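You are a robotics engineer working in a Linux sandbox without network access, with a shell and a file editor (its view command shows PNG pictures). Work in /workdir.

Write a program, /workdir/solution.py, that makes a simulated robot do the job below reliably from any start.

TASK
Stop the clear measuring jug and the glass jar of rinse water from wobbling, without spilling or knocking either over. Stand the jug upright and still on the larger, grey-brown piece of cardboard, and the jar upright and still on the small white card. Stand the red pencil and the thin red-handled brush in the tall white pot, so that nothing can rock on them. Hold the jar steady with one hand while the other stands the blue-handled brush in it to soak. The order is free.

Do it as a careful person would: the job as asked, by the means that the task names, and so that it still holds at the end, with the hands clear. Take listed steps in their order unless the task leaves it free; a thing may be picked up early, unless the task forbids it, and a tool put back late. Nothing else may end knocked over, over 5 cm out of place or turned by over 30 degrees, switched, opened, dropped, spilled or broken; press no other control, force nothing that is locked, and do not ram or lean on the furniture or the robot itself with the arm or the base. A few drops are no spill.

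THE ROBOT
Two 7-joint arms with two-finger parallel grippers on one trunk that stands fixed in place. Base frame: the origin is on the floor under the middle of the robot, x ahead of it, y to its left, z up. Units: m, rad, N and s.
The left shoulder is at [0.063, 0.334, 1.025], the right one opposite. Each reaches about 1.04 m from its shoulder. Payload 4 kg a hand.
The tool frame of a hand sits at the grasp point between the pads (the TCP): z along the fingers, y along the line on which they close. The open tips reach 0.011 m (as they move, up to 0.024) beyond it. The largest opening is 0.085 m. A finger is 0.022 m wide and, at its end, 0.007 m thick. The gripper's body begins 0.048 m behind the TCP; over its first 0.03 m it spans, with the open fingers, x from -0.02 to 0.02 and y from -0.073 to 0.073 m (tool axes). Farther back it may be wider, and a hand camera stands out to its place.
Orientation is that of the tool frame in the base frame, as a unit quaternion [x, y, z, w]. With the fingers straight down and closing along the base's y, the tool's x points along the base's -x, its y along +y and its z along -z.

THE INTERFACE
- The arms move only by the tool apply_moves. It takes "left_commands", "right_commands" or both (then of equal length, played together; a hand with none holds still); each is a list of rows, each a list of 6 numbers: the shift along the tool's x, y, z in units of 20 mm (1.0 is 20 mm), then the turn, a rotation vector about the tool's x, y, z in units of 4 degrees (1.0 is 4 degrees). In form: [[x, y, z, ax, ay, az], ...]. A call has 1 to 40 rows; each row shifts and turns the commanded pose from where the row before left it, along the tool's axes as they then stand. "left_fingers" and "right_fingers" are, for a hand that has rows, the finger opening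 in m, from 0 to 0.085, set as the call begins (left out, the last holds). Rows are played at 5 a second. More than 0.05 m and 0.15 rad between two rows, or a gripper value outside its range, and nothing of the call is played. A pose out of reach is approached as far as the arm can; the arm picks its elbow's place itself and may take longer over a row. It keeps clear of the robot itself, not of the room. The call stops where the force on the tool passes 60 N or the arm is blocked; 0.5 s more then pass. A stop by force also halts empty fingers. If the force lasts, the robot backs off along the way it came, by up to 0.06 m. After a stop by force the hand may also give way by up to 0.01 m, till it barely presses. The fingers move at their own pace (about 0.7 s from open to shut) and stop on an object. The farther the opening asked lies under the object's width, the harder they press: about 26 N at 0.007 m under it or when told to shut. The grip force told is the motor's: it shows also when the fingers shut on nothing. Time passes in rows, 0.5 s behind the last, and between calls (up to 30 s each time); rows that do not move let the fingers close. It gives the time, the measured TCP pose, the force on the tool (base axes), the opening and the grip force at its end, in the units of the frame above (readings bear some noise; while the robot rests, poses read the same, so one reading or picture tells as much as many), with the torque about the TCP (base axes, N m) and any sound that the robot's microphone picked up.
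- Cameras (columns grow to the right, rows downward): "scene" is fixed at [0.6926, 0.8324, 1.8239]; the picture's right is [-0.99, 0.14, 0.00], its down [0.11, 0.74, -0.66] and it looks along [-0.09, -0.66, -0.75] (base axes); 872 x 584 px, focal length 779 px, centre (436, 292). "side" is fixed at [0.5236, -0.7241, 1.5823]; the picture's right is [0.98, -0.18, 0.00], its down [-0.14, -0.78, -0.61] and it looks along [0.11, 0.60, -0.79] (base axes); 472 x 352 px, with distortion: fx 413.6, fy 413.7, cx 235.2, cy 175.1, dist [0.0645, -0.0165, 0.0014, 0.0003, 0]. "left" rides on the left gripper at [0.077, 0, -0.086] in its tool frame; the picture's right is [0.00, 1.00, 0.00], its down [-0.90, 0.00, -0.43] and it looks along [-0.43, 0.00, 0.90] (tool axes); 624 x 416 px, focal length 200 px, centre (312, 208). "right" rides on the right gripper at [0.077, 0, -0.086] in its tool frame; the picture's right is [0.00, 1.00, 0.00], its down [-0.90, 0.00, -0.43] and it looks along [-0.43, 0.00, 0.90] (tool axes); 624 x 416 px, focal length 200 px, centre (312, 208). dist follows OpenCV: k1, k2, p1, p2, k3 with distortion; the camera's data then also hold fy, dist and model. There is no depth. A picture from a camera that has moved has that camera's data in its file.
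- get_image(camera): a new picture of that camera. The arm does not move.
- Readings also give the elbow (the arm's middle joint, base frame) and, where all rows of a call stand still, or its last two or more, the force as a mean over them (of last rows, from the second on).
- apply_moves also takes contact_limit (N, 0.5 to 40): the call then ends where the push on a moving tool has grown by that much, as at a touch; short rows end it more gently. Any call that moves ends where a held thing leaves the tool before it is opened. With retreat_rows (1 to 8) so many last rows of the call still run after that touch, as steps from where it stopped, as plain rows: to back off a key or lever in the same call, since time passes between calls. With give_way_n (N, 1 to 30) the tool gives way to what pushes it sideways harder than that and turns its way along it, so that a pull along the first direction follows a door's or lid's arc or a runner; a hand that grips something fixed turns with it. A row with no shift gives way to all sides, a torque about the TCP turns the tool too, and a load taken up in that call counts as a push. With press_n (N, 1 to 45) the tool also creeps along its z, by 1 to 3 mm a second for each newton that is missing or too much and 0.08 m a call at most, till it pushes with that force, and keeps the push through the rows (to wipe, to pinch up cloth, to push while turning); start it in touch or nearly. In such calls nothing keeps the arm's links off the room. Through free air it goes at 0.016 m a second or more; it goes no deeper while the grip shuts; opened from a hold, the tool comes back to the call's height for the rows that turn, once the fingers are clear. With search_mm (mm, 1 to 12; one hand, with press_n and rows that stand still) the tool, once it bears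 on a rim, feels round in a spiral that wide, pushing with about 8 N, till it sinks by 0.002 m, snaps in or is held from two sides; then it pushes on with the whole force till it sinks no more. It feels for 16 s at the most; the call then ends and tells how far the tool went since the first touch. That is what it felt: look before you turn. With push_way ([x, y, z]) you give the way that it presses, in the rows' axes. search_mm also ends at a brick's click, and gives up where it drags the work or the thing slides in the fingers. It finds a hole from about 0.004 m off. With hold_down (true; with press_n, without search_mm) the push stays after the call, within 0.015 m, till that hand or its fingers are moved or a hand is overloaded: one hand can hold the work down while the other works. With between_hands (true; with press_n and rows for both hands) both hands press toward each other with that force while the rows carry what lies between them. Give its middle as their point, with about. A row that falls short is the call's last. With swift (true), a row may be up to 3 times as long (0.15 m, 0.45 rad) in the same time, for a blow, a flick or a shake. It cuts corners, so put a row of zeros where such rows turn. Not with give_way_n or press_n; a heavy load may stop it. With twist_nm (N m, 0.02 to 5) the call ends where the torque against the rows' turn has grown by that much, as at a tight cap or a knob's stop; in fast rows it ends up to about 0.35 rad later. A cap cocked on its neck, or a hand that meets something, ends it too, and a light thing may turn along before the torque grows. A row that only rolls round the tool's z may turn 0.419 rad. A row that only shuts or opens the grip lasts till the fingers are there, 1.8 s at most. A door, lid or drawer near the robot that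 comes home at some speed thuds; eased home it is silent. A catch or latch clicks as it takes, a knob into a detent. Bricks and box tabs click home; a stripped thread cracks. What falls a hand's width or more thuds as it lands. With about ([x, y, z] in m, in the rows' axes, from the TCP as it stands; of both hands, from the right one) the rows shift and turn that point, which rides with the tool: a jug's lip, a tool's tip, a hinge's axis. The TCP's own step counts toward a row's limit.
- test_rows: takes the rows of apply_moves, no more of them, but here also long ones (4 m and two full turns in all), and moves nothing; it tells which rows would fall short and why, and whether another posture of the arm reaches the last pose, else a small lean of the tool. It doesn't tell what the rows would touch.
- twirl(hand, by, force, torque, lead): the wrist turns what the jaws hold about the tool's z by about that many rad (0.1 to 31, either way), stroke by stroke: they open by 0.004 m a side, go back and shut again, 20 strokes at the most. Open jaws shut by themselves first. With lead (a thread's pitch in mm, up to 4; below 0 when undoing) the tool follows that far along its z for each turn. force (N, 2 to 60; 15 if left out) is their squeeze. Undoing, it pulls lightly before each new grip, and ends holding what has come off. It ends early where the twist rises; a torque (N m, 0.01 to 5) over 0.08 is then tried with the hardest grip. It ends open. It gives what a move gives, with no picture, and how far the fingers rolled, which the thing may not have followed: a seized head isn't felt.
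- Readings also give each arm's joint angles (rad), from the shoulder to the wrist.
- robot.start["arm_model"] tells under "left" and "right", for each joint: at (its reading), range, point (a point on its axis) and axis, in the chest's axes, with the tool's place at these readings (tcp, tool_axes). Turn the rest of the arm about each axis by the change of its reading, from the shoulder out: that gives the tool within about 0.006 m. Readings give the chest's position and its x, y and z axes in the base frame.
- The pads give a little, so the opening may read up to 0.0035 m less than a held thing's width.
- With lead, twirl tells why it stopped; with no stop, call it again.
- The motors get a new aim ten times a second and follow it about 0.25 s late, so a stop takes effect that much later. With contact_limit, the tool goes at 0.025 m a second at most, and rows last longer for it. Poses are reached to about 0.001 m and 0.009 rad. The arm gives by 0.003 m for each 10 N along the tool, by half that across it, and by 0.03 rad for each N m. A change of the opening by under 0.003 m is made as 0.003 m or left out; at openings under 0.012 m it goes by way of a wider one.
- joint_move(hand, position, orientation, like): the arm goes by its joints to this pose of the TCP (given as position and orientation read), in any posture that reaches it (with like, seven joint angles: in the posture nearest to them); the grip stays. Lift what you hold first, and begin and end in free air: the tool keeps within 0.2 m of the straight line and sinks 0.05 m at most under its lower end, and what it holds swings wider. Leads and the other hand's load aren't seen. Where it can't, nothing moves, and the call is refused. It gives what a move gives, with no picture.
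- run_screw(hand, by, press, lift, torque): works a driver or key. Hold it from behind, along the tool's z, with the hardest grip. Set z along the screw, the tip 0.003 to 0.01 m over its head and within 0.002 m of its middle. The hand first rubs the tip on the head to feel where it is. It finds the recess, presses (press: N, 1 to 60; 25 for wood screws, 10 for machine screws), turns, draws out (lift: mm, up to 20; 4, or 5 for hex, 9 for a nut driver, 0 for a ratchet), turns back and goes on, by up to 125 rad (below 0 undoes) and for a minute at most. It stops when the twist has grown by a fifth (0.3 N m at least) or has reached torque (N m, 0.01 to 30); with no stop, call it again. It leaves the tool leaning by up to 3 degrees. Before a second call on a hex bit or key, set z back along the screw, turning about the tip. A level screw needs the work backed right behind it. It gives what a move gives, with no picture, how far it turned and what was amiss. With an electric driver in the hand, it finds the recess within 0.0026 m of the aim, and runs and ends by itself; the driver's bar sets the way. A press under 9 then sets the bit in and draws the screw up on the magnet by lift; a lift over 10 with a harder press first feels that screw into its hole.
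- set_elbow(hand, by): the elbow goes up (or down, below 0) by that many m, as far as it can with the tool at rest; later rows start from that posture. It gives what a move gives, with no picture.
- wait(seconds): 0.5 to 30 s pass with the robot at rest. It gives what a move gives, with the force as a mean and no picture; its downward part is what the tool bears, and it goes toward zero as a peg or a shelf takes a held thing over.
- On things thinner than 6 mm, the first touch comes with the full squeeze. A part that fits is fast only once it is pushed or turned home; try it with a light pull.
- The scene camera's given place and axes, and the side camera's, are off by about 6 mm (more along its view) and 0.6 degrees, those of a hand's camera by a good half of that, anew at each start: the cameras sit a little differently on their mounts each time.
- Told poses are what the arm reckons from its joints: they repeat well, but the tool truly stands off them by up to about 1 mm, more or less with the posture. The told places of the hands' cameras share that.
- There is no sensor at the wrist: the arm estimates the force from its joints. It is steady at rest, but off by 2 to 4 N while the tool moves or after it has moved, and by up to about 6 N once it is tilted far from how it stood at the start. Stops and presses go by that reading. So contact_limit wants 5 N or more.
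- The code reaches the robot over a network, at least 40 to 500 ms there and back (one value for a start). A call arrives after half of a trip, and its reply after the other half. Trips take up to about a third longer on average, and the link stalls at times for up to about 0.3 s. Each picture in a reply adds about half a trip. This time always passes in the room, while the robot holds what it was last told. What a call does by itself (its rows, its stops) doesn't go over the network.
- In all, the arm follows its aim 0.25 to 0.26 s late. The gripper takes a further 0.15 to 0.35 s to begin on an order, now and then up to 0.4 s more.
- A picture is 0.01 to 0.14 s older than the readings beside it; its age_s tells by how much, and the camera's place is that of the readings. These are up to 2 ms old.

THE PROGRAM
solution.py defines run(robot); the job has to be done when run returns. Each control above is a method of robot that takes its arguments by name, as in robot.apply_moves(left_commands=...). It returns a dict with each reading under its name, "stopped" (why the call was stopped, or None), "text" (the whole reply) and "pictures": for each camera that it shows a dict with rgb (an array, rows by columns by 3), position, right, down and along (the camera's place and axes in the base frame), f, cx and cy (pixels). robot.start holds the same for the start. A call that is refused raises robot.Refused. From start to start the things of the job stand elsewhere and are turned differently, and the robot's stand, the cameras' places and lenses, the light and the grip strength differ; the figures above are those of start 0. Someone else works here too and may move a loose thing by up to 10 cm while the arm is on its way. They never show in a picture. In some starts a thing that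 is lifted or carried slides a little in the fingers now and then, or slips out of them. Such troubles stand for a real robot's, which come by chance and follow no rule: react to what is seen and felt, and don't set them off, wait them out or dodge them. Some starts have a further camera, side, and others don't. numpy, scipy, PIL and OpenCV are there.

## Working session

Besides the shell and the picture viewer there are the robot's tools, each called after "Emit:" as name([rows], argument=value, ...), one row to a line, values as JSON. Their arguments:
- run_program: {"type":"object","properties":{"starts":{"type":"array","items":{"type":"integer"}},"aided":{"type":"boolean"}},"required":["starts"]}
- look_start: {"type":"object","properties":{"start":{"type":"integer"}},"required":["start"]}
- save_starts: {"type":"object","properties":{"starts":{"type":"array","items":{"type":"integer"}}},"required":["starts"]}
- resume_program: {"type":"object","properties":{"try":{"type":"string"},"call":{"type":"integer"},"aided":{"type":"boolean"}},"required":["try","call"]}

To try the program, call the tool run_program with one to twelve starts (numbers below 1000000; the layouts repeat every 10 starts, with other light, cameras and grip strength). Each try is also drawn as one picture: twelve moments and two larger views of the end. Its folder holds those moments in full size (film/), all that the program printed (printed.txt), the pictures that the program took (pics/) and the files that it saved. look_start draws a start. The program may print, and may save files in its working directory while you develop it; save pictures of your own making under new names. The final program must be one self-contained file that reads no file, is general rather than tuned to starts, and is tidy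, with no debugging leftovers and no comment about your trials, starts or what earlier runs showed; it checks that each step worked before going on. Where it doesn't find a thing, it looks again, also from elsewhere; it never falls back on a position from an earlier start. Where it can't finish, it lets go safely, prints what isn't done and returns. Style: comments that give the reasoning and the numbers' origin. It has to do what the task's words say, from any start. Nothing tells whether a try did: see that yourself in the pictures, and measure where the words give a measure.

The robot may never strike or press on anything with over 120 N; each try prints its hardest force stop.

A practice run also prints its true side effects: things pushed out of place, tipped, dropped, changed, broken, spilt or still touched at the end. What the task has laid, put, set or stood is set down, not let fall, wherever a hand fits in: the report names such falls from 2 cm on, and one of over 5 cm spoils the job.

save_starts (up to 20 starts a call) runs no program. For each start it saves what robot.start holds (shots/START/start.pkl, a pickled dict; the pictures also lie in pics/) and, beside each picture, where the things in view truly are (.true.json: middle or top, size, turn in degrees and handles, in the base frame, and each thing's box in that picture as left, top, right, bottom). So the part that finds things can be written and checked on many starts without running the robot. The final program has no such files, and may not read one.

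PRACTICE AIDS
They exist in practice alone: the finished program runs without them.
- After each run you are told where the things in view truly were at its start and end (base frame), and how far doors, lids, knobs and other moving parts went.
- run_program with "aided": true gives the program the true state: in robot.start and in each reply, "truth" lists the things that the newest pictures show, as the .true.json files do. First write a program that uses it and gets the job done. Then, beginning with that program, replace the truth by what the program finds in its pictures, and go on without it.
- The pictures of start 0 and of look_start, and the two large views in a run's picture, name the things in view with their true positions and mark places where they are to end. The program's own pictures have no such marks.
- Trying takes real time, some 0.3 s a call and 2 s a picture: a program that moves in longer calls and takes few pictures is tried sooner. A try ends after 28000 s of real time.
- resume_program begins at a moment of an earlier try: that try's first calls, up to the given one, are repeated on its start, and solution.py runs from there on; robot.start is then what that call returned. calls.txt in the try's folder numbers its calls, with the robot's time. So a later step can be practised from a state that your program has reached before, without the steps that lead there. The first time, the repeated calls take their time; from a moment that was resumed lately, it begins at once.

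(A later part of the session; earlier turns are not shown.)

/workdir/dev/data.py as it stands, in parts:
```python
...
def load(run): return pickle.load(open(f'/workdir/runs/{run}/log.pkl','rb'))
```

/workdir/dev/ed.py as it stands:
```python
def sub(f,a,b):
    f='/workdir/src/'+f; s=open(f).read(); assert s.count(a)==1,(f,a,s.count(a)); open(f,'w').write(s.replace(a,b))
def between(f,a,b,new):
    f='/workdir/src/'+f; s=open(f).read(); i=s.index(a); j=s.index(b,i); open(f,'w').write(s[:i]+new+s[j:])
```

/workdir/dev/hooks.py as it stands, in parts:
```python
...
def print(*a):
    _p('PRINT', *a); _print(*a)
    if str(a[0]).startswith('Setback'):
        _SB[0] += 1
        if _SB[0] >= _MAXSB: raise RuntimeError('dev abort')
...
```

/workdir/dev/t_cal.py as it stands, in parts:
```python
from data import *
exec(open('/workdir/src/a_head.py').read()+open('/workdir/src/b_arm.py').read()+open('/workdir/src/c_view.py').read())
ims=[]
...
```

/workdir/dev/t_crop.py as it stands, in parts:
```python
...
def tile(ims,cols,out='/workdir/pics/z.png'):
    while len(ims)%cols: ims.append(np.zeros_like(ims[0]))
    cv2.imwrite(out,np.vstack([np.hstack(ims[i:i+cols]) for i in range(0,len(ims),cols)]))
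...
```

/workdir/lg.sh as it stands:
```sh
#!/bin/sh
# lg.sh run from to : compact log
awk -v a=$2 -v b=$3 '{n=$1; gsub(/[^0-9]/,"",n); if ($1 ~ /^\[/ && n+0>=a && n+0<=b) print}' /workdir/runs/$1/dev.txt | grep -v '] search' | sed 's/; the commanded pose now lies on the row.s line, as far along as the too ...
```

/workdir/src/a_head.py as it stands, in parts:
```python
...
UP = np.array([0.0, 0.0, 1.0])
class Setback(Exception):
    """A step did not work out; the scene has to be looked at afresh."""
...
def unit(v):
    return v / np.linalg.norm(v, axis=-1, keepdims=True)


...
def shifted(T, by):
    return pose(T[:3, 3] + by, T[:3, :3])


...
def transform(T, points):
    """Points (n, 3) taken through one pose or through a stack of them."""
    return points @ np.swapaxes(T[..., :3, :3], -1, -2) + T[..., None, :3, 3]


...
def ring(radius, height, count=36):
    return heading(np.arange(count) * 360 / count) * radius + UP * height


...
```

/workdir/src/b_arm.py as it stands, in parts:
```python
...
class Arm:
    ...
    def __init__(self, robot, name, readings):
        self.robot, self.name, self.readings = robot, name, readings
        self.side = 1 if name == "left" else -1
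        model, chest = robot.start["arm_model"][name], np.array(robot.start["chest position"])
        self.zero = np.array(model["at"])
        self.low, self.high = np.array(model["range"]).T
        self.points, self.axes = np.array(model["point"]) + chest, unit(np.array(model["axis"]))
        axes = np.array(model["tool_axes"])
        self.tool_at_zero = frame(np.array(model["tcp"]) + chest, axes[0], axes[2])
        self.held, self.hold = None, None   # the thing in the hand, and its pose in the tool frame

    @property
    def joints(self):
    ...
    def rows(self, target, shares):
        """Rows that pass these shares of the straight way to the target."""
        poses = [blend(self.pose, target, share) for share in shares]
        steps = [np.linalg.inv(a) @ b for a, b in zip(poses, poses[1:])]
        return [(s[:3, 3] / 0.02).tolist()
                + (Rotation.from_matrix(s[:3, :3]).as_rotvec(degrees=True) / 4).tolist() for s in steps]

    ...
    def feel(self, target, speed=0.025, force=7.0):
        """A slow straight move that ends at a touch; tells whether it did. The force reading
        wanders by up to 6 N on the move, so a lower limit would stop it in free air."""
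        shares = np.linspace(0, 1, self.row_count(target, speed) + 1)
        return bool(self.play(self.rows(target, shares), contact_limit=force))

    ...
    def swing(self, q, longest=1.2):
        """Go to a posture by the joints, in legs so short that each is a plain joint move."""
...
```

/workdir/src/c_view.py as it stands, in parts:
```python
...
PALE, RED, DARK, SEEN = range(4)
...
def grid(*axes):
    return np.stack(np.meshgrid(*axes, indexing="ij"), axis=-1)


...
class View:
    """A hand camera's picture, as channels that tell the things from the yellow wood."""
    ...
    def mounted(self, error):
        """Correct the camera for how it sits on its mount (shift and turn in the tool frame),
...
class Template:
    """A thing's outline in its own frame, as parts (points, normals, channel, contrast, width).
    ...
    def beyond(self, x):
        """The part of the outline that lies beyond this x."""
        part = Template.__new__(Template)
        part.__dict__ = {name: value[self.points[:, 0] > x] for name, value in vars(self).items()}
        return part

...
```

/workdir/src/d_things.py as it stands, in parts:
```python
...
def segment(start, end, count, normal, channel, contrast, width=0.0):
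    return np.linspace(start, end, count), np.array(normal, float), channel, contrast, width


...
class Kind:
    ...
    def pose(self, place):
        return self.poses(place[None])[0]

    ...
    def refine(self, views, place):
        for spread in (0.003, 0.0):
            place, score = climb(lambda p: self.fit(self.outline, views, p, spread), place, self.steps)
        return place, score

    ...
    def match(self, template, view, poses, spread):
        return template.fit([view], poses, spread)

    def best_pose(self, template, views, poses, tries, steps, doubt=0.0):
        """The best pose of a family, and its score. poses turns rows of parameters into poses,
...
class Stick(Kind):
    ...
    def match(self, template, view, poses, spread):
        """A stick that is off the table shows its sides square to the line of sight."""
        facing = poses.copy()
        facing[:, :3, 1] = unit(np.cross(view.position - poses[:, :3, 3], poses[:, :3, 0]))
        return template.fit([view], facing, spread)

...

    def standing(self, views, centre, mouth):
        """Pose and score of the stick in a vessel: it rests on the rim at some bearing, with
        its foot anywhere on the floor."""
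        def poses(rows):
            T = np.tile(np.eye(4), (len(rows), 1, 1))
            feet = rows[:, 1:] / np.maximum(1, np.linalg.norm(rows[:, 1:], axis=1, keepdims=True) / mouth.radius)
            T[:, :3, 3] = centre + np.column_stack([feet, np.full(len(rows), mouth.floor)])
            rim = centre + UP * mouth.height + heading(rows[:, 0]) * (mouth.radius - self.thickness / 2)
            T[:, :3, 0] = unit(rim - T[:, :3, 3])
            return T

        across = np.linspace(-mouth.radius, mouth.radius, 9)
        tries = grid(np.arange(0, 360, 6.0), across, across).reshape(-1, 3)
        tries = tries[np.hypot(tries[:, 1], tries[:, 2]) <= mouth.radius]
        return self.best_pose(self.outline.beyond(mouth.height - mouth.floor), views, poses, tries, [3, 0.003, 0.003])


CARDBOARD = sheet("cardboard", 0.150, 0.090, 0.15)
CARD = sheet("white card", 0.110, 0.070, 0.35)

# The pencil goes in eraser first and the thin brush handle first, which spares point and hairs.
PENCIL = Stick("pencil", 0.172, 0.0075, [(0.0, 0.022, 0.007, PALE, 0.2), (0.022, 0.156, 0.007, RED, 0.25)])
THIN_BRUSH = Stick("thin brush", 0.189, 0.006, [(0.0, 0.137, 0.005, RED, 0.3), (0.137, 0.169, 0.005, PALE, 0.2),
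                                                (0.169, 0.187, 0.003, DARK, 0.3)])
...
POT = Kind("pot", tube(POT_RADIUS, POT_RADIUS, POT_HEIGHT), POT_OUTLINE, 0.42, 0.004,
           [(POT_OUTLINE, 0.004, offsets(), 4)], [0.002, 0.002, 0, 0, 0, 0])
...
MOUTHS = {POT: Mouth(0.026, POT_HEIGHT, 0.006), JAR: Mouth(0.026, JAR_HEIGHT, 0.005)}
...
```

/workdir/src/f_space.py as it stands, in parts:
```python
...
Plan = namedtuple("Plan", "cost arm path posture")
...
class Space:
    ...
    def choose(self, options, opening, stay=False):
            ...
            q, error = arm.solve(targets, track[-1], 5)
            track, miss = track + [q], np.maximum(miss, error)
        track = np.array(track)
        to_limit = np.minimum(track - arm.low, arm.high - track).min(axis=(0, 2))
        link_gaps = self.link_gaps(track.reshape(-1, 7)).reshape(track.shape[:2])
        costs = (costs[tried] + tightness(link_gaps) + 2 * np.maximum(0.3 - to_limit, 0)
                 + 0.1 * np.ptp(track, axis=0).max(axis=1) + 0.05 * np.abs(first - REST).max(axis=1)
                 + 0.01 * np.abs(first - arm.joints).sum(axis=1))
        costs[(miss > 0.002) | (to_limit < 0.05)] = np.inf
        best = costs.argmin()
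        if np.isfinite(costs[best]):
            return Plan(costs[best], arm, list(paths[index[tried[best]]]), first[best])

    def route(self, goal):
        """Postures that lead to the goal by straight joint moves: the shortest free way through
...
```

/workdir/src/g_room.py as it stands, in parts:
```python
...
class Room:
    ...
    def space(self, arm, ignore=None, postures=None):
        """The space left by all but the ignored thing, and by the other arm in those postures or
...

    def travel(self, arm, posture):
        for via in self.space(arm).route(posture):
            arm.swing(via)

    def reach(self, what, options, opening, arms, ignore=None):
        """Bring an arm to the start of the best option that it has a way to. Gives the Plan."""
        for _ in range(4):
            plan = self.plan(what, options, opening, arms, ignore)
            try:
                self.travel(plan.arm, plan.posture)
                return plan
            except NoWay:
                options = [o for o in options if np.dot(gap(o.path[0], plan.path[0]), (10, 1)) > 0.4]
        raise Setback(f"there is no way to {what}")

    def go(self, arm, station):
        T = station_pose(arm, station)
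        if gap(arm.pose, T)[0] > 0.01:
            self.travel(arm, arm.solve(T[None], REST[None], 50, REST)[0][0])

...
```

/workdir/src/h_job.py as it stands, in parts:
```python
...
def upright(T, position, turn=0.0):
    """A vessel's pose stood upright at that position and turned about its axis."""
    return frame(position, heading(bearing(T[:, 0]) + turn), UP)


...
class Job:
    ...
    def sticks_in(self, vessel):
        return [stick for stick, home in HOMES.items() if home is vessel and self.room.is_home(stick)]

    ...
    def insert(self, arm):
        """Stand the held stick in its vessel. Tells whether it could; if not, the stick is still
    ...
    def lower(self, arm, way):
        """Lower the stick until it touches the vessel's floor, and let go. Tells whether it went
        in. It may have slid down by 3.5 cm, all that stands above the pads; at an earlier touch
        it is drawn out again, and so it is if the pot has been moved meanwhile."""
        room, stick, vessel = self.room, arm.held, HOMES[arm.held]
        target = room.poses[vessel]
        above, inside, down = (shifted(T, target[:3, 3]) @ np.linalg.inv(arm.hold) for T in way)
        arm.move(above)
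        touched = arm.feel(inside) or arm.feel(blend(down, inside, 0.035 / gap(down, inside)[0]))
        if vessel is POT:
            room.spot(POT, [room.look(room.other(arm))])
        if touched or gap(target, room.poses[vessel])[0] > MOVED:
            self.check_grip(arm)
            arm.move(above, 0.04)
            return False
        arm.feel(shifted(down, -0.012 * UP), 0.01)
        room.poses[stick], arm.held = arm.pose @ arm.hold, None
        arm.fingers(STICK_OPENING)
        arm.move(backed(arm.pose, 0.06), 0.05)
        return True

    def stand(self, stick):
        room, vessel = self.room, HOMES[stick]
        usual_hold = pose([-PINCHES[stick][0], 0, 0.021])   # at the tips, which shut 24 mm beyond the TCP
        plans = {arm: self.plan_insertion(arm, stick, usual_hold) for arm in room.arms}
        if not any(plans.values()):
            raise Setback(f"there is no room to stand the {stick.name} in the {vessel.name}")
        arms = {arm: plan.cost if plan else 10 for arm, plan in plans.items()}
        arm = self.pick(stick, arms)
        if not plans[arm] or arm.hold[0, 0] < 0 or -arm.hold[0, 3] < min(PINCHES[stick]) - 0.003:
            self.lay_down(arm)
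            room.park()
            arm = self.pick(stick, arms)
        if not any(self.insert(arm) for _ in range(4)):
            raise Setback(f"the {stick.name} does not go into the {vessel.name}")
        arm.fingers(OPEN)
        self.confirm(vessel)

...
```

View /workdir/pics/z.png

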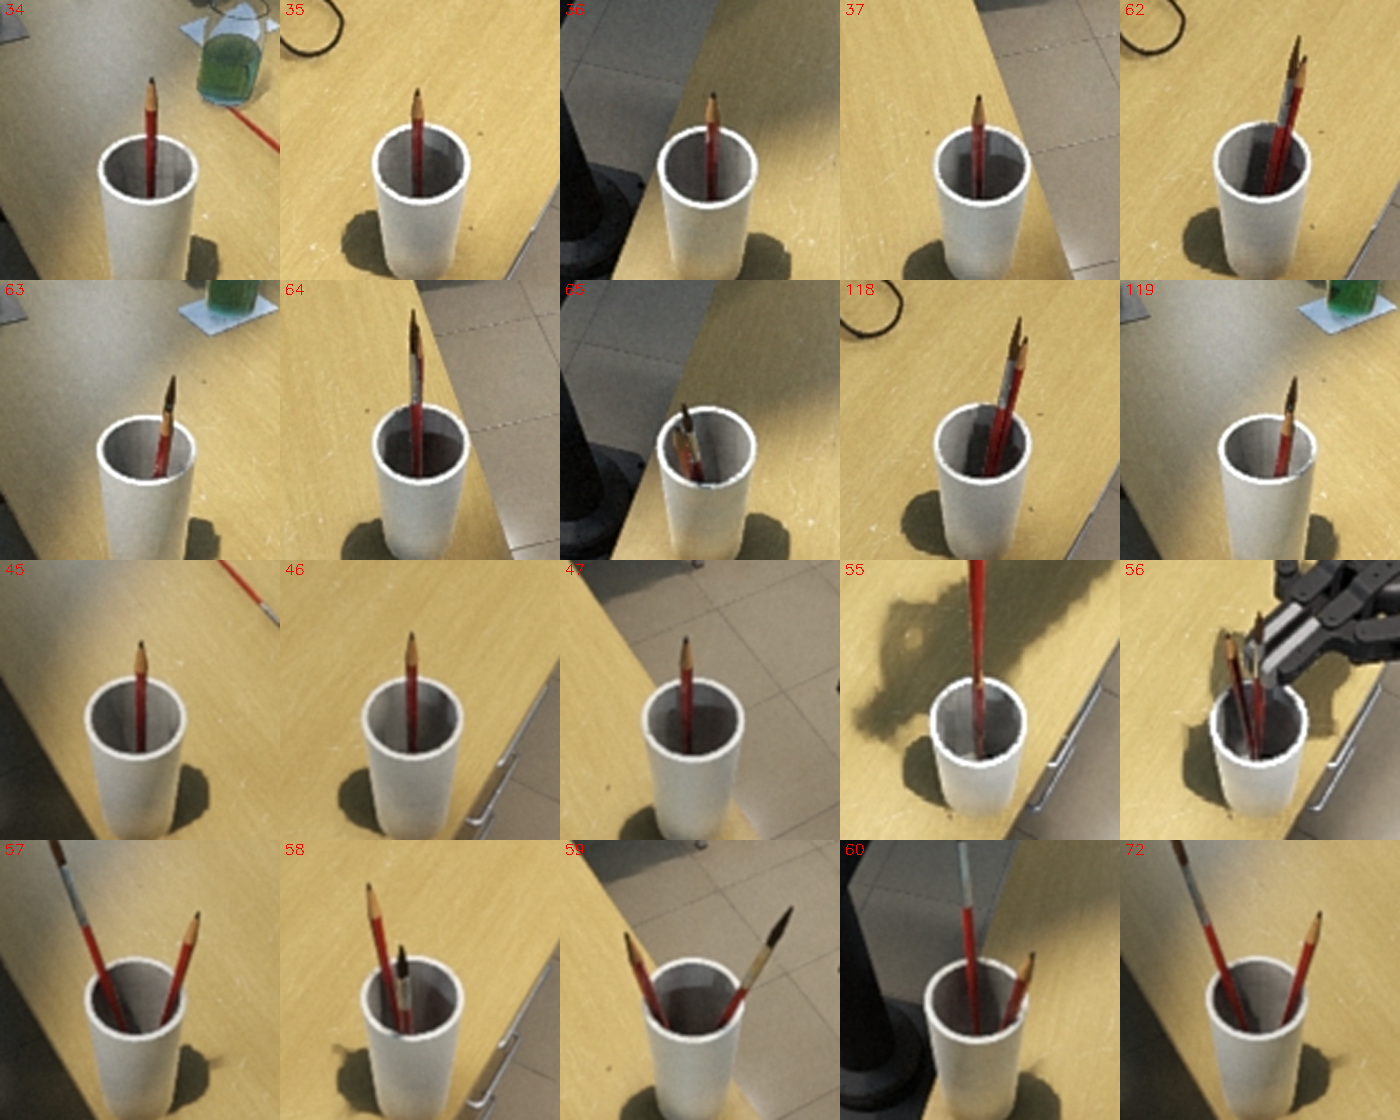

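```bash
cd /workdir; ./lg.sh 016_start41 302 306 170 | grep -v "choose right" | tail -12; grep -h "choose left 14[0-9]\|choose right 14[0-9]" runs/015_start101/dev.txt | tail -4 | cut -c1-150; for r in 015_start101 013_start31 011_start21 010_start11; do grep -B6 "best_pose blue brush \[[0-9]*\] " runs/$r/dev.txt | grep HELD | tail -2| cut -c1-130; done; python3 - <<'E'
import pickle
D=pickle.load(open('/workdir/runs/016_start41/log.pkl','rb'))
print(D['start']['arm_model']['left']['range'])
E
```

```text
[302] choose left 144 0.1s (1.03,'az',-35,'pitch',18,[-0.1,1.0,-0.9,1.3,0.3,-0.0,0.2])
[302] choose left 144 0.1s (1.08,'az',-20,'pitch',18,[0.2,0.7,-0.3,1.4,0.0,-0.3,-0.1])
[302] choose left 144 0.1s (1.14,'az',6,'pitch',20,[0.5,0.8,-0.2,1.3,-1.4,-0.7,1.1])
[302] choose left 144 0.2s (1.03,'az',-60,'pitch',-6,[-0.4,1.5,-1.5,1.0,-0.3,0.7,1.6])
[302] choose left 144 0.1s (0.99,'az',-45,'pitch',-6,[-0.5,1.6,-1.6,1.4,-0.4,0.1,1.8])
[302] choose left 144 0.1s (0.98,'az',-46,'pitch',-9,[-0.1,1.0,-0.2,1.5,1.1,-1.3,-0.7])
[302] choose left 144 0.2s (1.11,'az',-41,'pitch',-18,[-0.2,1.1,-0.4,1.5,1.1,-1.4,-0.6])
[302] choose left 144 0.2s (1.18,'az',-26,'pitch',-18,[-0.4,1.2,-0.9,1.8,0.9,-1.1,0.1])
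[303] joint l t=816  614,100,1019 F -0,-2,-2 w 0.0052 q -4,10,-9,11,-1,13,12  HELD [-85,0,23] 48 0.849
[305] joint l t=818  683,14,1050 F -1,-1,-2 w 0.0052 q -4,12,-12,11,-2,10,14  HELD [-85,1,22] 75 0.84
[306] PRINT Setback: the left arm refuses its way: it found no way there; nothing moved.
[306] choose left 189 0.1s (0.59,'az',-120,'pitch',90,[0.6,0.9,-0.4,1.1,0.3,1.2,1.1])
[152] choose left 144 0.2s (1.0, 'az', -45, 'pitch', -6, [-0.0, 0.9, -0.2, 1.5, 1.1, -1.2, -0.8])
[152] choose left 144 0.2s (0.98, 'az', -46, 'pitch', -9, [-0.0, 1.0, -0.2, 1.5, 1.1, -1.3, -0.7])
[152] choose left 144 0.2s (1.09, 'az', -41, 'pitch', -18, [-0.2, 1.1, -0.4, 1.5, 1.1, -1.4, -0.5])
[152] choose left 144 0.2s (1.19, 'az', -26, 'pitch', -18, [-0.4, 1.2, -0.9, 1.8, 0.9, -1.1, 0.1])
[157] joint l t=381  788,-27,1074 F -2,0,1 w 0.0056 q 0,9,-3,14,10,-9,-6  HELD [-84, 1, 21] 90 0.864
[158] joint l t=383  761,22,1074 F -1,-0,2 w 0.0056 q -0,9,-2,15,11,-11,-8  HELD [-85, 0, 22] 95 0.872
[167] joint l t=458  787,-23,1076 F -1,2,3 w 0.0056 q 0,9,-3,14,10,-9,-5  HELD [-80, 0, 22] 90 0.87
[168] joint l t=460  759,26,1076 F -1,1,4 w 0.0056 q -1,9,-2,15,11,-12,-8  HELD [-81, 0, 21] 96 0.877
[142] joint l t=389  726,-33,1100 F 2,-1,1 w 0.0051 q -3,12,-11,10,-6,9,15  HELD [-82, 0, 21] 86 0.893
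[143] joint l t=390  777,10,1078 F 1,-0,1 w 0.0051 q -4,14,-12,10,-8,8,18  HELD [-82, 0, 22] 96 0.877
[133] joint l t=359  727,-28,1095 F -1,-1,-0 w 0.0055 q -3,12,-11,10,-6,9,15  HELD [-82, 0, 21] 85 0.89
[134] joint l t=361  776,16,1075 F -0,-2,0 w 0.0055 q -4,14,-12,10,-8,8,18  HELD [-82, 0, 21] 96 0.874
[[-3.05433, 3.05433], [-2.19911, 2.19911], [-3.05433, 3.05433], [0.03491, 2.53073], [-3.05433, 3.05433], [-2.04204, 2.04204], [-3.05433, 3.05433]]
```

```bash
cd /workdir; python3 - <<'E'
import sys; sys.path.insert(0,'dev')
from ed import sub, between
sub('b_arm.py','''        self.held, self.hold = None, None   # the thing in the hand, and its pose in the tool frame
''','''        self.held, self.hold = None, None   # the thing in the hand, and its pose in the tool frame
        self.shunned = []                   # postures to which it has had no way
''')
sub('f_space.py','''        costs[(miss > 0.002) | (to_limit < 0.05)] = np.inf
''','''        costs += sum(2 * (np.abs(first - posture).max(axis=1) < 0.5) for posture in arm.shunned)
        costs[(miss > 0.002) | (to_limit < 0.05)] = np.inf
''')
between('g_room.py','    def travel(self, arm, posture):','    def go(self, arm, station):','''    def travel(self, arm, posture):
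        try:
            for via in self.space(arm).route(posture):
                arm.swing(via)
        except NoWay:
            arm.shunned.append(posture)
            raise

    def reach(self, what, options, opening, arms, ignore=None):
        """Bring an arm to the start of the best option that it has a way to. Gives the Plan."""
        for _ in range(5):
            plan = self.plan(what, options, opening, arms, ignore)
            with contextlib.suppress(NoWay):
                self.travel(plan.arm, plan.posture)
                return plan
        raise Setback(f"there is no way to {what}")

''')
sub('h_job.py','''        if not any(self.insert(arm) for _ in range(4)):
            raise Setback(f"the {stick.name} does not go into the {vessel.name}")
''','''        for _ in range(5):
            with contextlib.suppress(NoWay):
                if self.insert(arm):
                    break
        else:
            raise Setback(f"the {stick.name} does not go into the {vessel.name}")
''')
sub('h_job.py','''        arm.feel(shifted(down, -0.012 * UP), 0.01)
        room.poses[stick], arm.held''','''        arm.feel(shifted(down, -0.012 * UP), 0.01)
        # An early touch may also be a ledge of a stick that stands there: feel again beside it.
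        aside = 0.007 * down[:3, 1] * np.copysign(1, (target[:3, 3] - down[:3, 3]) @ down[:3, 1])
        for step in (1, 2):
            if self.sticks_in(vessel) and arm.pose[2, 3] > down[2, 3] + 0.007:
                arm.feel(shifted(arm.pose, aside + 0.01 * UP))
                arm.feel(shifted(down, step * aside - 0.012 * UP), 0.01)
        room.poses[stick], arm.held''')
between('d_things.py','    def standing(self, views, centre, mouth):','CARDBOARD = sheet','''    def standing(self, views, centre, mouth):
        """Pose and score of the stick in a vessel, by where it meets the floor and the mouth.
        Mostly it leans on the rim, but a flat end can also keep it upright."""
        def poses(rows):
            ends = rows.reshape(-1, 2, 2)
            ends = ends / np.maximum(1, np.linalg.norm(ends, axis=2, keepdims=True) / radius)
            T = np.tile(np.eye(4), (len(rows), 1, 1))
            T[:, :3, 3] = centre + np.column_stack([ends[:, 0], np.full(len(rows), mouth.floor)])
            T[:, :3, 0] = unit(np.column_stack([ends[:, 1] - ends[:, 0], np.full(len(rows), depth)]))
            return T

        def disc(count):
            points = grid(*[np.linspace(-radius, radius, count)] * 2).reshape(-1, 2)
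            return points[np.hypot(*points.T) < 1.05 * radius]

        radius, depth = mouth.radius - self.thickness / 2, mouth.height - mouth.floor
        leaning = [np.r_[foot, top[:2]] for foot in disc(9) for top in ring(radius, 0, 60)]
        tries = np.vstack([leaning, np.tile(disc(17), 2)])
        return self.best_pose(self.outline.beyond(depth), views, poses, tries, [0.003, 0.003, 0.0015, 0.0015])


''')
E
cd dev; cat > t_st2.py <<'E'
from rl import *
import glob,re
def dataset(pats):
    for d in sorted(sum((glob.glob('/workdir/runs/'+p+'_*') for p in pats),[])):
        run=d.split('/')[-1]; S=[]
        for l in open(d+'/dev.txt'):
            m=re.match(r'\[\d+\] best_pose (thin brush|pencil) \[(.*?,.*?)\] ',l)
            if m: S.append(tuple(map(int,m[2].split(','))))
        S=list(dict.fromkeys(S)); S=[s for s in S if not any(len(t)>len(s) and t[0]==s[0] for t in S)][:4]
        D=load(run)
        for s in S:
            V=[View(e['pic'],e['hand'],e['tool'],e['balls']).mounted(D['mounts'][e['hand']]) for e in (D['log'][i] for i in s)]
            e=D['log'][s[-1]]; pl=POT.refine(V,e['places']['pot'])[0]
            yield run,s,V,pl[:3],e['truth']
if __name__=='__main__':
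    for run,s,V,c,tr in dataset(sys.argv[1:]):
        out=[]
        for k in (PENCIL,THIN_BRUSH):
            t=tr[k.name]; inside=t['centre'][2]>0.8
            T,sc=k.standing(V,c,MOUTHS[POT]); err=np.linalg.norm(transform(T,k.body).mean(0)-t['centre'])
            each=[k.match(k.outline.beyond(.119),v,T[None],0)[0] for v in V]
            out.append(f"{'IN ' if inside else 'out'} {sc:.2f} e{min(err*1000,99):2.0f} "+','.join(f'{x:.1f}' for x in each).ljust(17))
        print(run[1:3]+run[9:].rjust(4),str(s[0]).rjust(3),*out,flush=True)
E
python3 t_st2.py 016
```

```text
Traceback (most recent call last):
  File "/workdir/dev/t_st2.py", line 16, in <module>
    for run,s,V,c,tr in dataset(sys.argv[1:]):
                        ~~~~~~~^^^^^^^^^^^^^^
  File "/workdir/dev/t_st2.py", line 8, in dataset
    if m: S.append(tuple(map(int,m[2].split(','))))
                   ~~~~~^^^^^^^^^^^^^^^^^^^^^^^^^^
ValueError: invalid literal for int() with base 10: '31] 0.70 [-0.0'
```

```bash
cd /workdir/dev; sed -i 's/\\\[(\.\*?,\.\*?)\\\] /\\[(\\d+,[\\d, ]*)\\] /' t_st2.py; grep -n "re.match" t_st2.py; python3 t_st2.py 016
```

```text
7:            m=re.match(r'\[\d+\] best_pose (thin brush|pencil) \[(\d+,[\d, ]*)\] ',l)
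16  40  33 out 0.41 e99 0.4,0.4           IN  0.46 e 3 0.5,0.5          
16  40  38 IN  0.70 e 6 0.9,0.7           IN  0.62 e 3 0.6,0.6          
16  40  48 IN  0.72 e 8 0.8,0.7           IN  0.59 e 4 0.6,0.6          
16  41  34 IN  0.86 e 2 0.9,0.9,0.7,0.8   out 0.19 e99 0.2,0.0,-0.1,0.2 
16  41  46 IN  0.86 e 3 0.9,0.9,0.8,0.7   out 0.23 e99 -0.0,0.2,-0.0,0.2
16  41  62 IN  0.85 e 3 0.9,0.9,-0.2,0.3  IN  0.80 e 3 0.8,0.2,0.8,0.0  
16  41  74 IN  0.85 e 3 0.9,0.9,-0.1,0.2  IN  0.81 e 4 0.2,0.8,0.8,0.2  
16  42  38 out 0.38 e99 0.4,0.4           IN  0.60 e 6 0.6,0.6          
16  42  43 IN  0.78 e 7 0.8,0.8           IN  0.52 e 5 0.5,0.5          
16  42  53 IN  0.76 e 7 0.8,0.8           IN  0.49 e 3 0.5,0.5          
16  43  37 out 0.41 e99 0.5,0.4           IN  0.42 e 6 0.4,0.4          
16  43  48 out 0.40 e99 0.4,0.4           IN  0.48 e 2 0.5,0.6          
16  43  60 IN  0.86 e 5 0.9,0.9           IN  0.49 e 2 0.5,0.5          
16  43  64 IN  0.86 e 5 0.9,0.9           IN  0.49 e 2 0.5,0.5          
16  44  37 out 0.40 e99 0.4,0.4           IN  0.49 e 2 0.8,0.5          
16  44  42 IN  0.71 e 7 0.7,0.7           IN  0.55 e 9 0.6,0.5          
16  44  52 IN  0.77 e11 0.8,0.8           IN  0.55 e 6 0.7,0.5          
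16  45  33 out 0.39 e99 0.4,0.4           IN  0.41 e 3 0.5,0.4          
16  45  38 IN  0.68 e11 0.7,0.7           IN  0.43 e 3 0.4,0.4          
16  45  48 IN  0.68 e 6 0.7,0.7           IN  0.46 e 3 0.5,0.5          
16  46  41 IN  0.85 e 5 0.8,0.8           out 0.32 e99 0.3,0.3          
16  46  60 IN  0.84 e 6 0.8,0.8           out 0.33 e99 0.3,0.3          
16  46  65 IN  0.85 e 2 0.9,0.8,0.8       IN  0.41 e 3 0.2,0.4,0.4      
16  46  70 IN  0.86 e 0 0.9,0.8,0.9       IN  0.43 e 4 0.1,0.4,0.4      
16  47  34 out 0.43 e99 0.4,0.4           IN  0.57 e 5 0.6,0.6          
16  47  39 IN  0.88 e 7 0.9,0.9           IN  0.57 e 6 0.6,0.6          
16  47  49 IN  0.87 e 4 0.9,0.9           IN  0.58 e 6 0.6,0.6          
16  48  45 IN  0.86 e 6 -0.1,0.9,0.9      out 0.19 e99 -0.1,0.3,0.2     
16  48  57 IN  0.84 e 8 0.8,-0.4,-0.0,0.8 IN  0.27 e20 0.3,0.3,0.1,0.1  
16  48  71 IN  0.84 e 8 0.8,0.9,0.7,0.6   IN  0.31 e21 0.3,0.1,0.3,0.1  
16  48  75 IN  0.84 e 5 0.8,0.8           IN  0.32 e20 0.4,0.3          
16  49  37 out 0.32 e99 0.3,0.4           IN  0.72 e 7 0.7,0.7          
16  49  42 IN  0.89 e 2 0.9,0.9,0.8       IN  0.67 e 6 0.7,-0.0,0.7     
16  49  53 IN  0.89 e 2 0.9,0.9           IN  0.61 e 6 0.6,0.6          
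```

```bash
cd /workdir/dev; cat > t_st3.py <<'E'
from t_st2 import *
def ln(a,b,n,ch,c,w): return segment((a,0,0),(b,0,0),n,(0,1,0),ch,c,w)
def end(x,s,ch,c,n=3): return segment((x,-.001,0),(x,.001,0),n,(s,0,0),ch,c)
k=THIN_BRUSH; O=k.outline
H=[ln(.120,.134,3,RED,.3,.005),end(.137,1,RED,.3)]; B=[ln(.172,.184,3,DARK,.3,.003),end(.169,-1,DARK,.3),end(.187,1,DARK,.3)]
VAR={'old':O,'nofer':Template(*H,*B),'abs':Template(*H,*B,absent=[ln(.142,.155,3,RED,.3,.005)]),
     'hair':Template(*H,ln(.170,.184,5,DARK,.3,.003),end(.189,1,DARK,.3),absent=[ln(.142,.155,3,RED,.3,.005)]),
     'both':Template(*H,ln(.14,.165,2,PALE,.2,.005),ln(.170,.184,5,DARK,.3,.003),end(.189,1,DARK,.3),end(.168,-1,DARK,.3))}
R={n:([],[]) for n in VAR}
for run,s,V,c,tr in dataset(sys.argv[1:]):
    t=tr[k.name]; inside=t['centre'][2]>0.8
    if t['centre'][2]>.86: continue
    for n,tp in VAR.items():
        k.outline=tp; T,sc=k.standing(V,c,MOUTHS[POT]); err=np.linalg.norm(transform(T,k.body).mean(0)-t['centre'])
        R[n][int(inside)].append((sc,err))
for n,(o,i) in R.items(): print(n.ljust(6),'out',*[f'{s:.2f}' for s,e in sorted(o)[-5:]],'| in',*[f'{s:.2f}' for s,e in sorted(i)[:9]],'med',f'{np.median([s for s,e in i]):.2f}','maxerr',*[f'{e*1000:.0f}' for e in sorted(e for s,e in i)[-3:]],len(o),len(i))
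E
python3 t_st3.py 016 & python3 t_st3.py 013 015 > /tmp/b.txt; wait; cat /tmp/b.txt
```

```text
old    out 0.19 0.19 0.23 0.32 0.33 | in 0.41 0.41 0.42 0.43 0.43 0.46 0.46 0.48 0.49 med 0.54 maxerr 6 7 9 5 26
nofer  out 0.36 0.39 0.42 0.48 0.51 | in 0.64 0.65 0.72 0.72 0.74 0.75 0.75 0.75 0.76 med 0.78 maxerr 7 9 9 5 26
abs    out 0.21 0.25 0.28 0.29 0.33 | in 0.61 0.61 0.68 0.68 0.68 0.69 0.69 0.70 0.71 med 0.73 maxerr 6 6 7 5 26
hair   out 0.27 0.27 0.28 0.32 0.33 | in 0.68 0.68 0.69 0.69 0.70 0.71 0.71 0.74 0.75 med 0.77 maxerr 7 7 8 5 26
both   out 0.23 0.28 0.29 0.30 0.33 | in 0.56 0.57 0.61 0.62 0.63 0.63 0.63 0.63 0.64 med 0.67 maxerr 8 9 9 5 26
old    out 0.37 | in 0.35 0.37 0.38 0.39 0.39 0.41 0.41 0.41 0.41 med 0.50 maxerr 8 11 13 1 37
nofer  out 0.54 | in 0.62 0.62 0.63 0.65 0.65 0.66 0.66 0.67 0.68 med 0.78 maxerr 9 9 11 1 37
abs    out 0.33 | in 0.56 0.58 0.59 0.60 0.61 0.61 0.62 0.63 0.64 med 0.70 maxerr 8 9 9 1 37
hair   out 0.37 | in 0.62 0.62 0.62 0.63 0.64 0.67 0.68 0.68 0.68 med 0.73 maxerr 8 11 12 1 37
both   out 0.34 | in 0.53 0.53 0.56 0.57 0.57 0.57 0.58 0.58 0.60 med 0.66 maxerr 7 11 12 1 37
```

```bash
cd /workdir; ls; wc -l src/*; cat mk.sh; cat src/a_head.py src/b_arm.py
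```

```text
dev
dev.txt
g.py
lg.sh
mk.sh
mont.py
pics
runs
shots
solution.py
src
start0
sum.py
tr.py
  101 src/a_head.py
  161 src/b_arm.py
  218 src/c_view.py
  238 src/d_things.py
   38 src/e_clutter.py
  130 src/f_space.py
  217 src/g_room.py
  467 src/h_job.py
 1570 total
#!/bin/sh
cd /workdir; cat src/*.py > solution.py; [ "$1" = final ] || cat dev/hooks.py >> solution.py; python3 -c "import solution"
"""Steady the jug and the jar, put the pencil and the thin brush away, soak the blue brush."""
import contextlib
import copy
import functools
import itertools
from collections import namedtuple

import cv2
import numpy as np
from scipy import ndimage
from scipy.optimize import least_squares
from scipy.sparse.csgraph import dijkstra
from scipy.spatial import Delaunay, cKDTree
from scipy.spatial.transform import Rotation

UP = np.array([0.0, 0.0, 1.0])


class Setback(Exception):
    """A step did not work out; the scene has to be looked at afresh."""


class NoWay(Setback):
    """An arm can't get to a posture. Nothing has been touched, so another may be tried."""


# ---------------------------------------------------------------- geometry
# A pose is a 4 x 4 matrix in the base frame. Lengths are in m, angles in degrees unless
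# they are joint angles or rotation vectors.

def unit(v):
    return v / np.linalg.norm(v, axis=-1, keepdims=True)


def heading(degrees):
    """The level unit vector(s) at that angle from the base's x."""
    a = np.radians(degrees)
    return np.stack([np.cos(a), np.sin(a), np.zeros_like(a)], axis=-1)


def bearing(v):
    return np.degrees(np.arctan2(v[1], v[0]))


def pose(position, rotation=np.eye(3)):
    T = np.eye(4)
    T[:3, :3], T[:3, 3] = rotation, position
    return T


def frame(position, x, z):
    """The pose with this z axis whose x axis is as near to x as can be."""
    z = unit(z)
    y = unit(np.cross(z, x))
    return pose(position, np.column_stack([np.cross(y, z), y, z]))


def aimed(position, azimuth, pitch):
    """A tool pose with the camera uppermost and the fingers pitched that far below level."""
    h, p = heading(azimuth), np.radians(pitch)
    return frame(position, h * np.sin(p) + UP * np.cos(p), h * np.cos(p) - UP * np.sin(p))


def shifted(T, by):
    return pose(T[:3, 3] + by, T[:3, :3])


def backed(T, distance):
    """The tool pose drawn back along its fingers."""
    return shifted(T, -distance * T[:3, 2])


def transform(T, points):
    """Points (n, 3) taken through one pose or through a stack of them."""
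    return points @ np.swapaxes(T[..., :3, :3], -1, -2) + T[..., None, :3, 3]


def blend(A, B, share):
    """The pose that share of the way from A to B; A and B may be stacks."""
    turn = Rotation.from_matrix(np.swapaxes(A[..., :3, :3], -1, -2) @ B[..., :3, :3]).as_rotvec()
    T = A + share * (B - A)
    T[..., :3, :3] = A[..., :3, :3] @ Rotation.from_rotvec(share * turn).as_matrix()
    return T


def gap(A, B):
    """Distance (m) and turn (rad) between two poses."""
    return (np.linalg.norm(A[:3, 3] - B[:3, 3]),
            Rotation.from_matrix(A[:3, :3].T @ B[:3, :3]).magnitude())


def ring(radius, height, count=36):
    return heading(np.arange(count) * 360 / count) * radius + UP * height


def tube(foot, rim, height):
    """Points about 12 mm apart on the wall and the floor of a round vessel."""
    wall = [ring(foot + share * (rim - foot), share * height, int(2 * np.pi * rim / 0.012))
            for share in np.linspace(0, 1, 2 + int(height / 0.012))]
    return np.vstack(wall + [ring(foot / 2, 0, 8), np.zeros((1, 3))])


# ---------------------------------------------------------------- the arms

OPEN = 0.085
LINK_RADIUS = 0.052
# Elbow up and the camera facing away from the shoulder: the middle of every joint's range.
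REST = np.array([0.0, 0.6, 0.0, 1.5, 0.0, 0.8, 0.0])


def finger_reach(opening):
    """How far the tips stand beyond the TCP. They swing on 57 mm links, from 11 mm when
    open to 24 mm when shut."""
    return 0.024 - 0.057 * (1 - np.sqrt(1 - (opening / 0.114 - 0.087) ** 2))


def hand_balls(opening):
    """Balls (x, y, z, radius in the tool frame) round the hand as one hand's camera shows
    the other. The first four are the finger pads."""
    y, z = opening / 2, finger_reach(opening)
    paired = [(0, y + 0.005, z - 0.011, 0.011), (0, y + 0.006, z - 0.028, 0.012),
              (0, y + 0.016, z - 0.052, 0.019), (0, 0.050 + y / 5, -0.078, 0.019),
              (0, 0.018, -0.074, 0.024), (0.058, 0.028, -0.158, 0.024)]
    balls = [(x, side * y, z, r) for x, y, z, r in paired for side in (1, -1)]
    balls += [(0.084, 0, -0.104, 0.022), (0.055, 0, -0.125, 0.02), (-0.036, 0, -0.106, 0.028)]
    balls += [(0, 0, z, 0.042) for z in np.arange(-0.12, -0.33, -0.04)]
    return np.array(balls)


class Arm:
    """One arm: its readings, its kinematic model and its moves."""

    def __init__(self, robot, name, readings):
        self.robot, self.name, self.readings = robot, name, readings
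        self.side = 1 if name == "left" else -1
        model, chest = robot.start["arm_model"][name], np.array(robot.start["chest position"])
        self.zero = np.array(model["at"])
        self.low, self.high = np.array(model["range"]).T
        self.points, self.axes = np.array(model["point"]) + chest, unit(np.array(model["axis"]))
        axes = np.array(model["tool_axes"])
        self.tool_at_zero = frame(np.array(model["tcp"]) + chest, axes[0], axes[2])
        self.held, self.hold = None, None   # the thing in the hand, and its pose in the tool frame
        self.shunned = []                   # postures to which it has had no way

    @property
    def joints(self):
        return np.array(self.readings[self.name + "_joint angles"])

    @property
    def pose(self):
        turn = Rotation.from_quat(self.readings[self.name + "_orientation"])
        return pose(self.readings[self.name + "_position"], turn.as_matrix())

    @property
    def opening(self):
        return self.readings[self.name + "_width"]

    # -- model; q is a stack (n, 7) of postures

    def forward(self, q):
        """Tool poses, and the point and axis of every joint."""
        R, t = np.tile(np.eye(3), (len(q), 1, 1)), np.zeros((len(q), 3))
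        points, axes = [], []
        for i in range(7):
            points.append(R @ self.points[i] + t)
            axes.append(R @ self.axes[i])
            R = R @ Rotation.from_rotvec((q[:, i, None] - self.zero[i]) * self.axes[i]).as_matrix()
            t = points[-1] - R @ self.points[i]
        T = np.tile(np.eye(4), (len(q), 1, 1))
        T[:, :3, :3], T[:, :3, 3] = R, t
        return T @ self.tool_at_zero, np.stack(points, 1), np.stack(axes, 1)

    def solve(self, targets, q, steps, rest=None):
        """Damped least squares from q to the target poses, the spare joint drawn towards
        rest. Gives the postures and what they miss by (m; a turn counts on a 0.3 m lever)."""
        for step in range(steps):
            T, points, axes = self.forward(q)
            turn = Rotation.from_matrix(targets[:, :3, :3] @ np.swapaxes(T[:, :3, :3], 1, 2))
            error = np.hstack([targets[:, :3, 3] - T[:, :3, 3], 0.3 * turn.as_rotvec()])
            Jt = np.concatenate([np.cross(axes, T[:, None, :3, 3] - points), 0.3 * axes], axis=2)
            J = np.swapaxes(Jt, 1, 2)
            pull = 0.2 * (rest - q) if rest is not None and step < steps - 8 else np.zeros_like(q)
            wanted = error[..., None] - J @ pull[..., None]
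            dq = pull + (Jt @ np.linalg.solve(J @ Jt + 1e-4 * np.eye(6), wanted))[..., 0]
            dq /= np.maximum(1, np.abs(dq).max(axis=1, keepdims=True) / 0.3)
            q = np.clip(q + dq, self.low, self.high)
        return q, np.linalg.norm(error, axis=1)

    def links(self, q):
        """Centres (n, 14, 3) of balls along the forearm and the upper arm."""
        points, share = self.forward(q)[1], np.linspace(0, 1, 7)[:, None]
        return np.concatenate([points[:, None, a] * (1 - share) + points[:, None, b] * share
                               for a, b in ((5, 3), (3, 1))], axis=1)

    def balls(self, q):
        """Centres and radii of balls round the whole arm in one posture."""
        hand = hand_balls(self.opening)
        return (np.vstack([transform(self.forward(q[None])[0][0], hand[:, :3]), self.links(q[None])[0]]),
                np.r_[hand[:, 3], np.full(14, LINK_RADIUS)])

    # -- moves

    def note(self, reply):
        self.readings.update(reply)
        return reply["stopped"]

    def rows(self, target, shares):
        """Rows that pass these shares of the straight way to the target."""
        poses = [blend(self.pose, target, share) for share in shares]
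        steps = [np.linalg.inv(a) @ b for a, b in zip(poses, poses[1:])]
        return [(s[:3, 3] / 0.02).tolist()
                + (Rotation.from_matrix(s[:3, :3]).as_rotvec(degrees=True) / 4).tolist() for s in steps]

    def row_count(self, target, speed):
        distance, turn = gap(self.pose, target)
        return int(np.clip(np.ceil(5 * max(distance, 0.2 * turn) / speed), 2, 40))   # 5 rows a second

    def play(self, rows, **options):
        try:
            return self.note(self.robot.apply_moves(**{self.name + "_commands": rows}, **options))
        except self.robot.Refused as refusal:
            raise Setback(f"the {self.name} arm refuses a move: {refusal}") from None

    def move(self, target, speed=0.08):
        """A straight move through free air. It starts and ends softly, so that water stays calm.
        Rows count from the commanded pose, which an arm that was held back has not reached; a
        second move makes up for that."""
        for _ in range(2):
            shares = (1 - np.cos(np.linspace(0, np.pi, self.row_count(target, speed) + 1))) / 2
            if stopped := self.play(self.rows(target, shares)):
                raise Setback(f"the {self.name} hand has been stopped ({stopped})")
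            distance, turn = gap(self.pose, target)
            if distance < 0.005 and turn < 0.05:
                return
        raise Setback(f"the {self.name} hand can't reach its aim")

    def feel(self, target, speed=0.025, force=7.0):
        """A slow straight move that ends at a touch; tells whether it did. The force reading
        wanders by up to 6 N on the move, so a lower limit would stop it in free air."""
        shares = np.linspace(0, 1, self.row_count(target, speed) + 1)
        return bool(self.play(self.rows(target, shares), contact_limit=force))

    def fingers(self, opening):
        """Set the opening and wait the 1.5 s that the slowest gripper takes."""
        self.play([[0.0] * 6] * 6, **{self.name + "_fingers": float(opening)})
        return self.opening

    def swing(self, q, longest=1.2):
        """Go to a posture by the joints, in legs so short that each is a plain joint move."""
        legs = int(np.ceil(np.abs(q - self.joints).max() / longest))
        for via in np.linspace(self.joints, q, legs + 1)[1:]:
            T = self.forward(via[None])[0][0]
            try:
                stopped = self.note(self.robot.joint_move(
                    hand=self.name, position=T[:3, 3].tolist(), like=via.tolist(),
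                    orientation=Rotation.from_matrix(T[:3, :3]).as_quat().tolist()))
            except self.robot.Refused as refusal:
                if longest < 0.5:
                    raise NoWay(f"the {self.name} arm refuses its way: {refusal}") from None
                return self.swing(q, longest / 3)
            if stopped:
                raise Setback(f"the {self.name} arm has been stopped ({stopped})")
```

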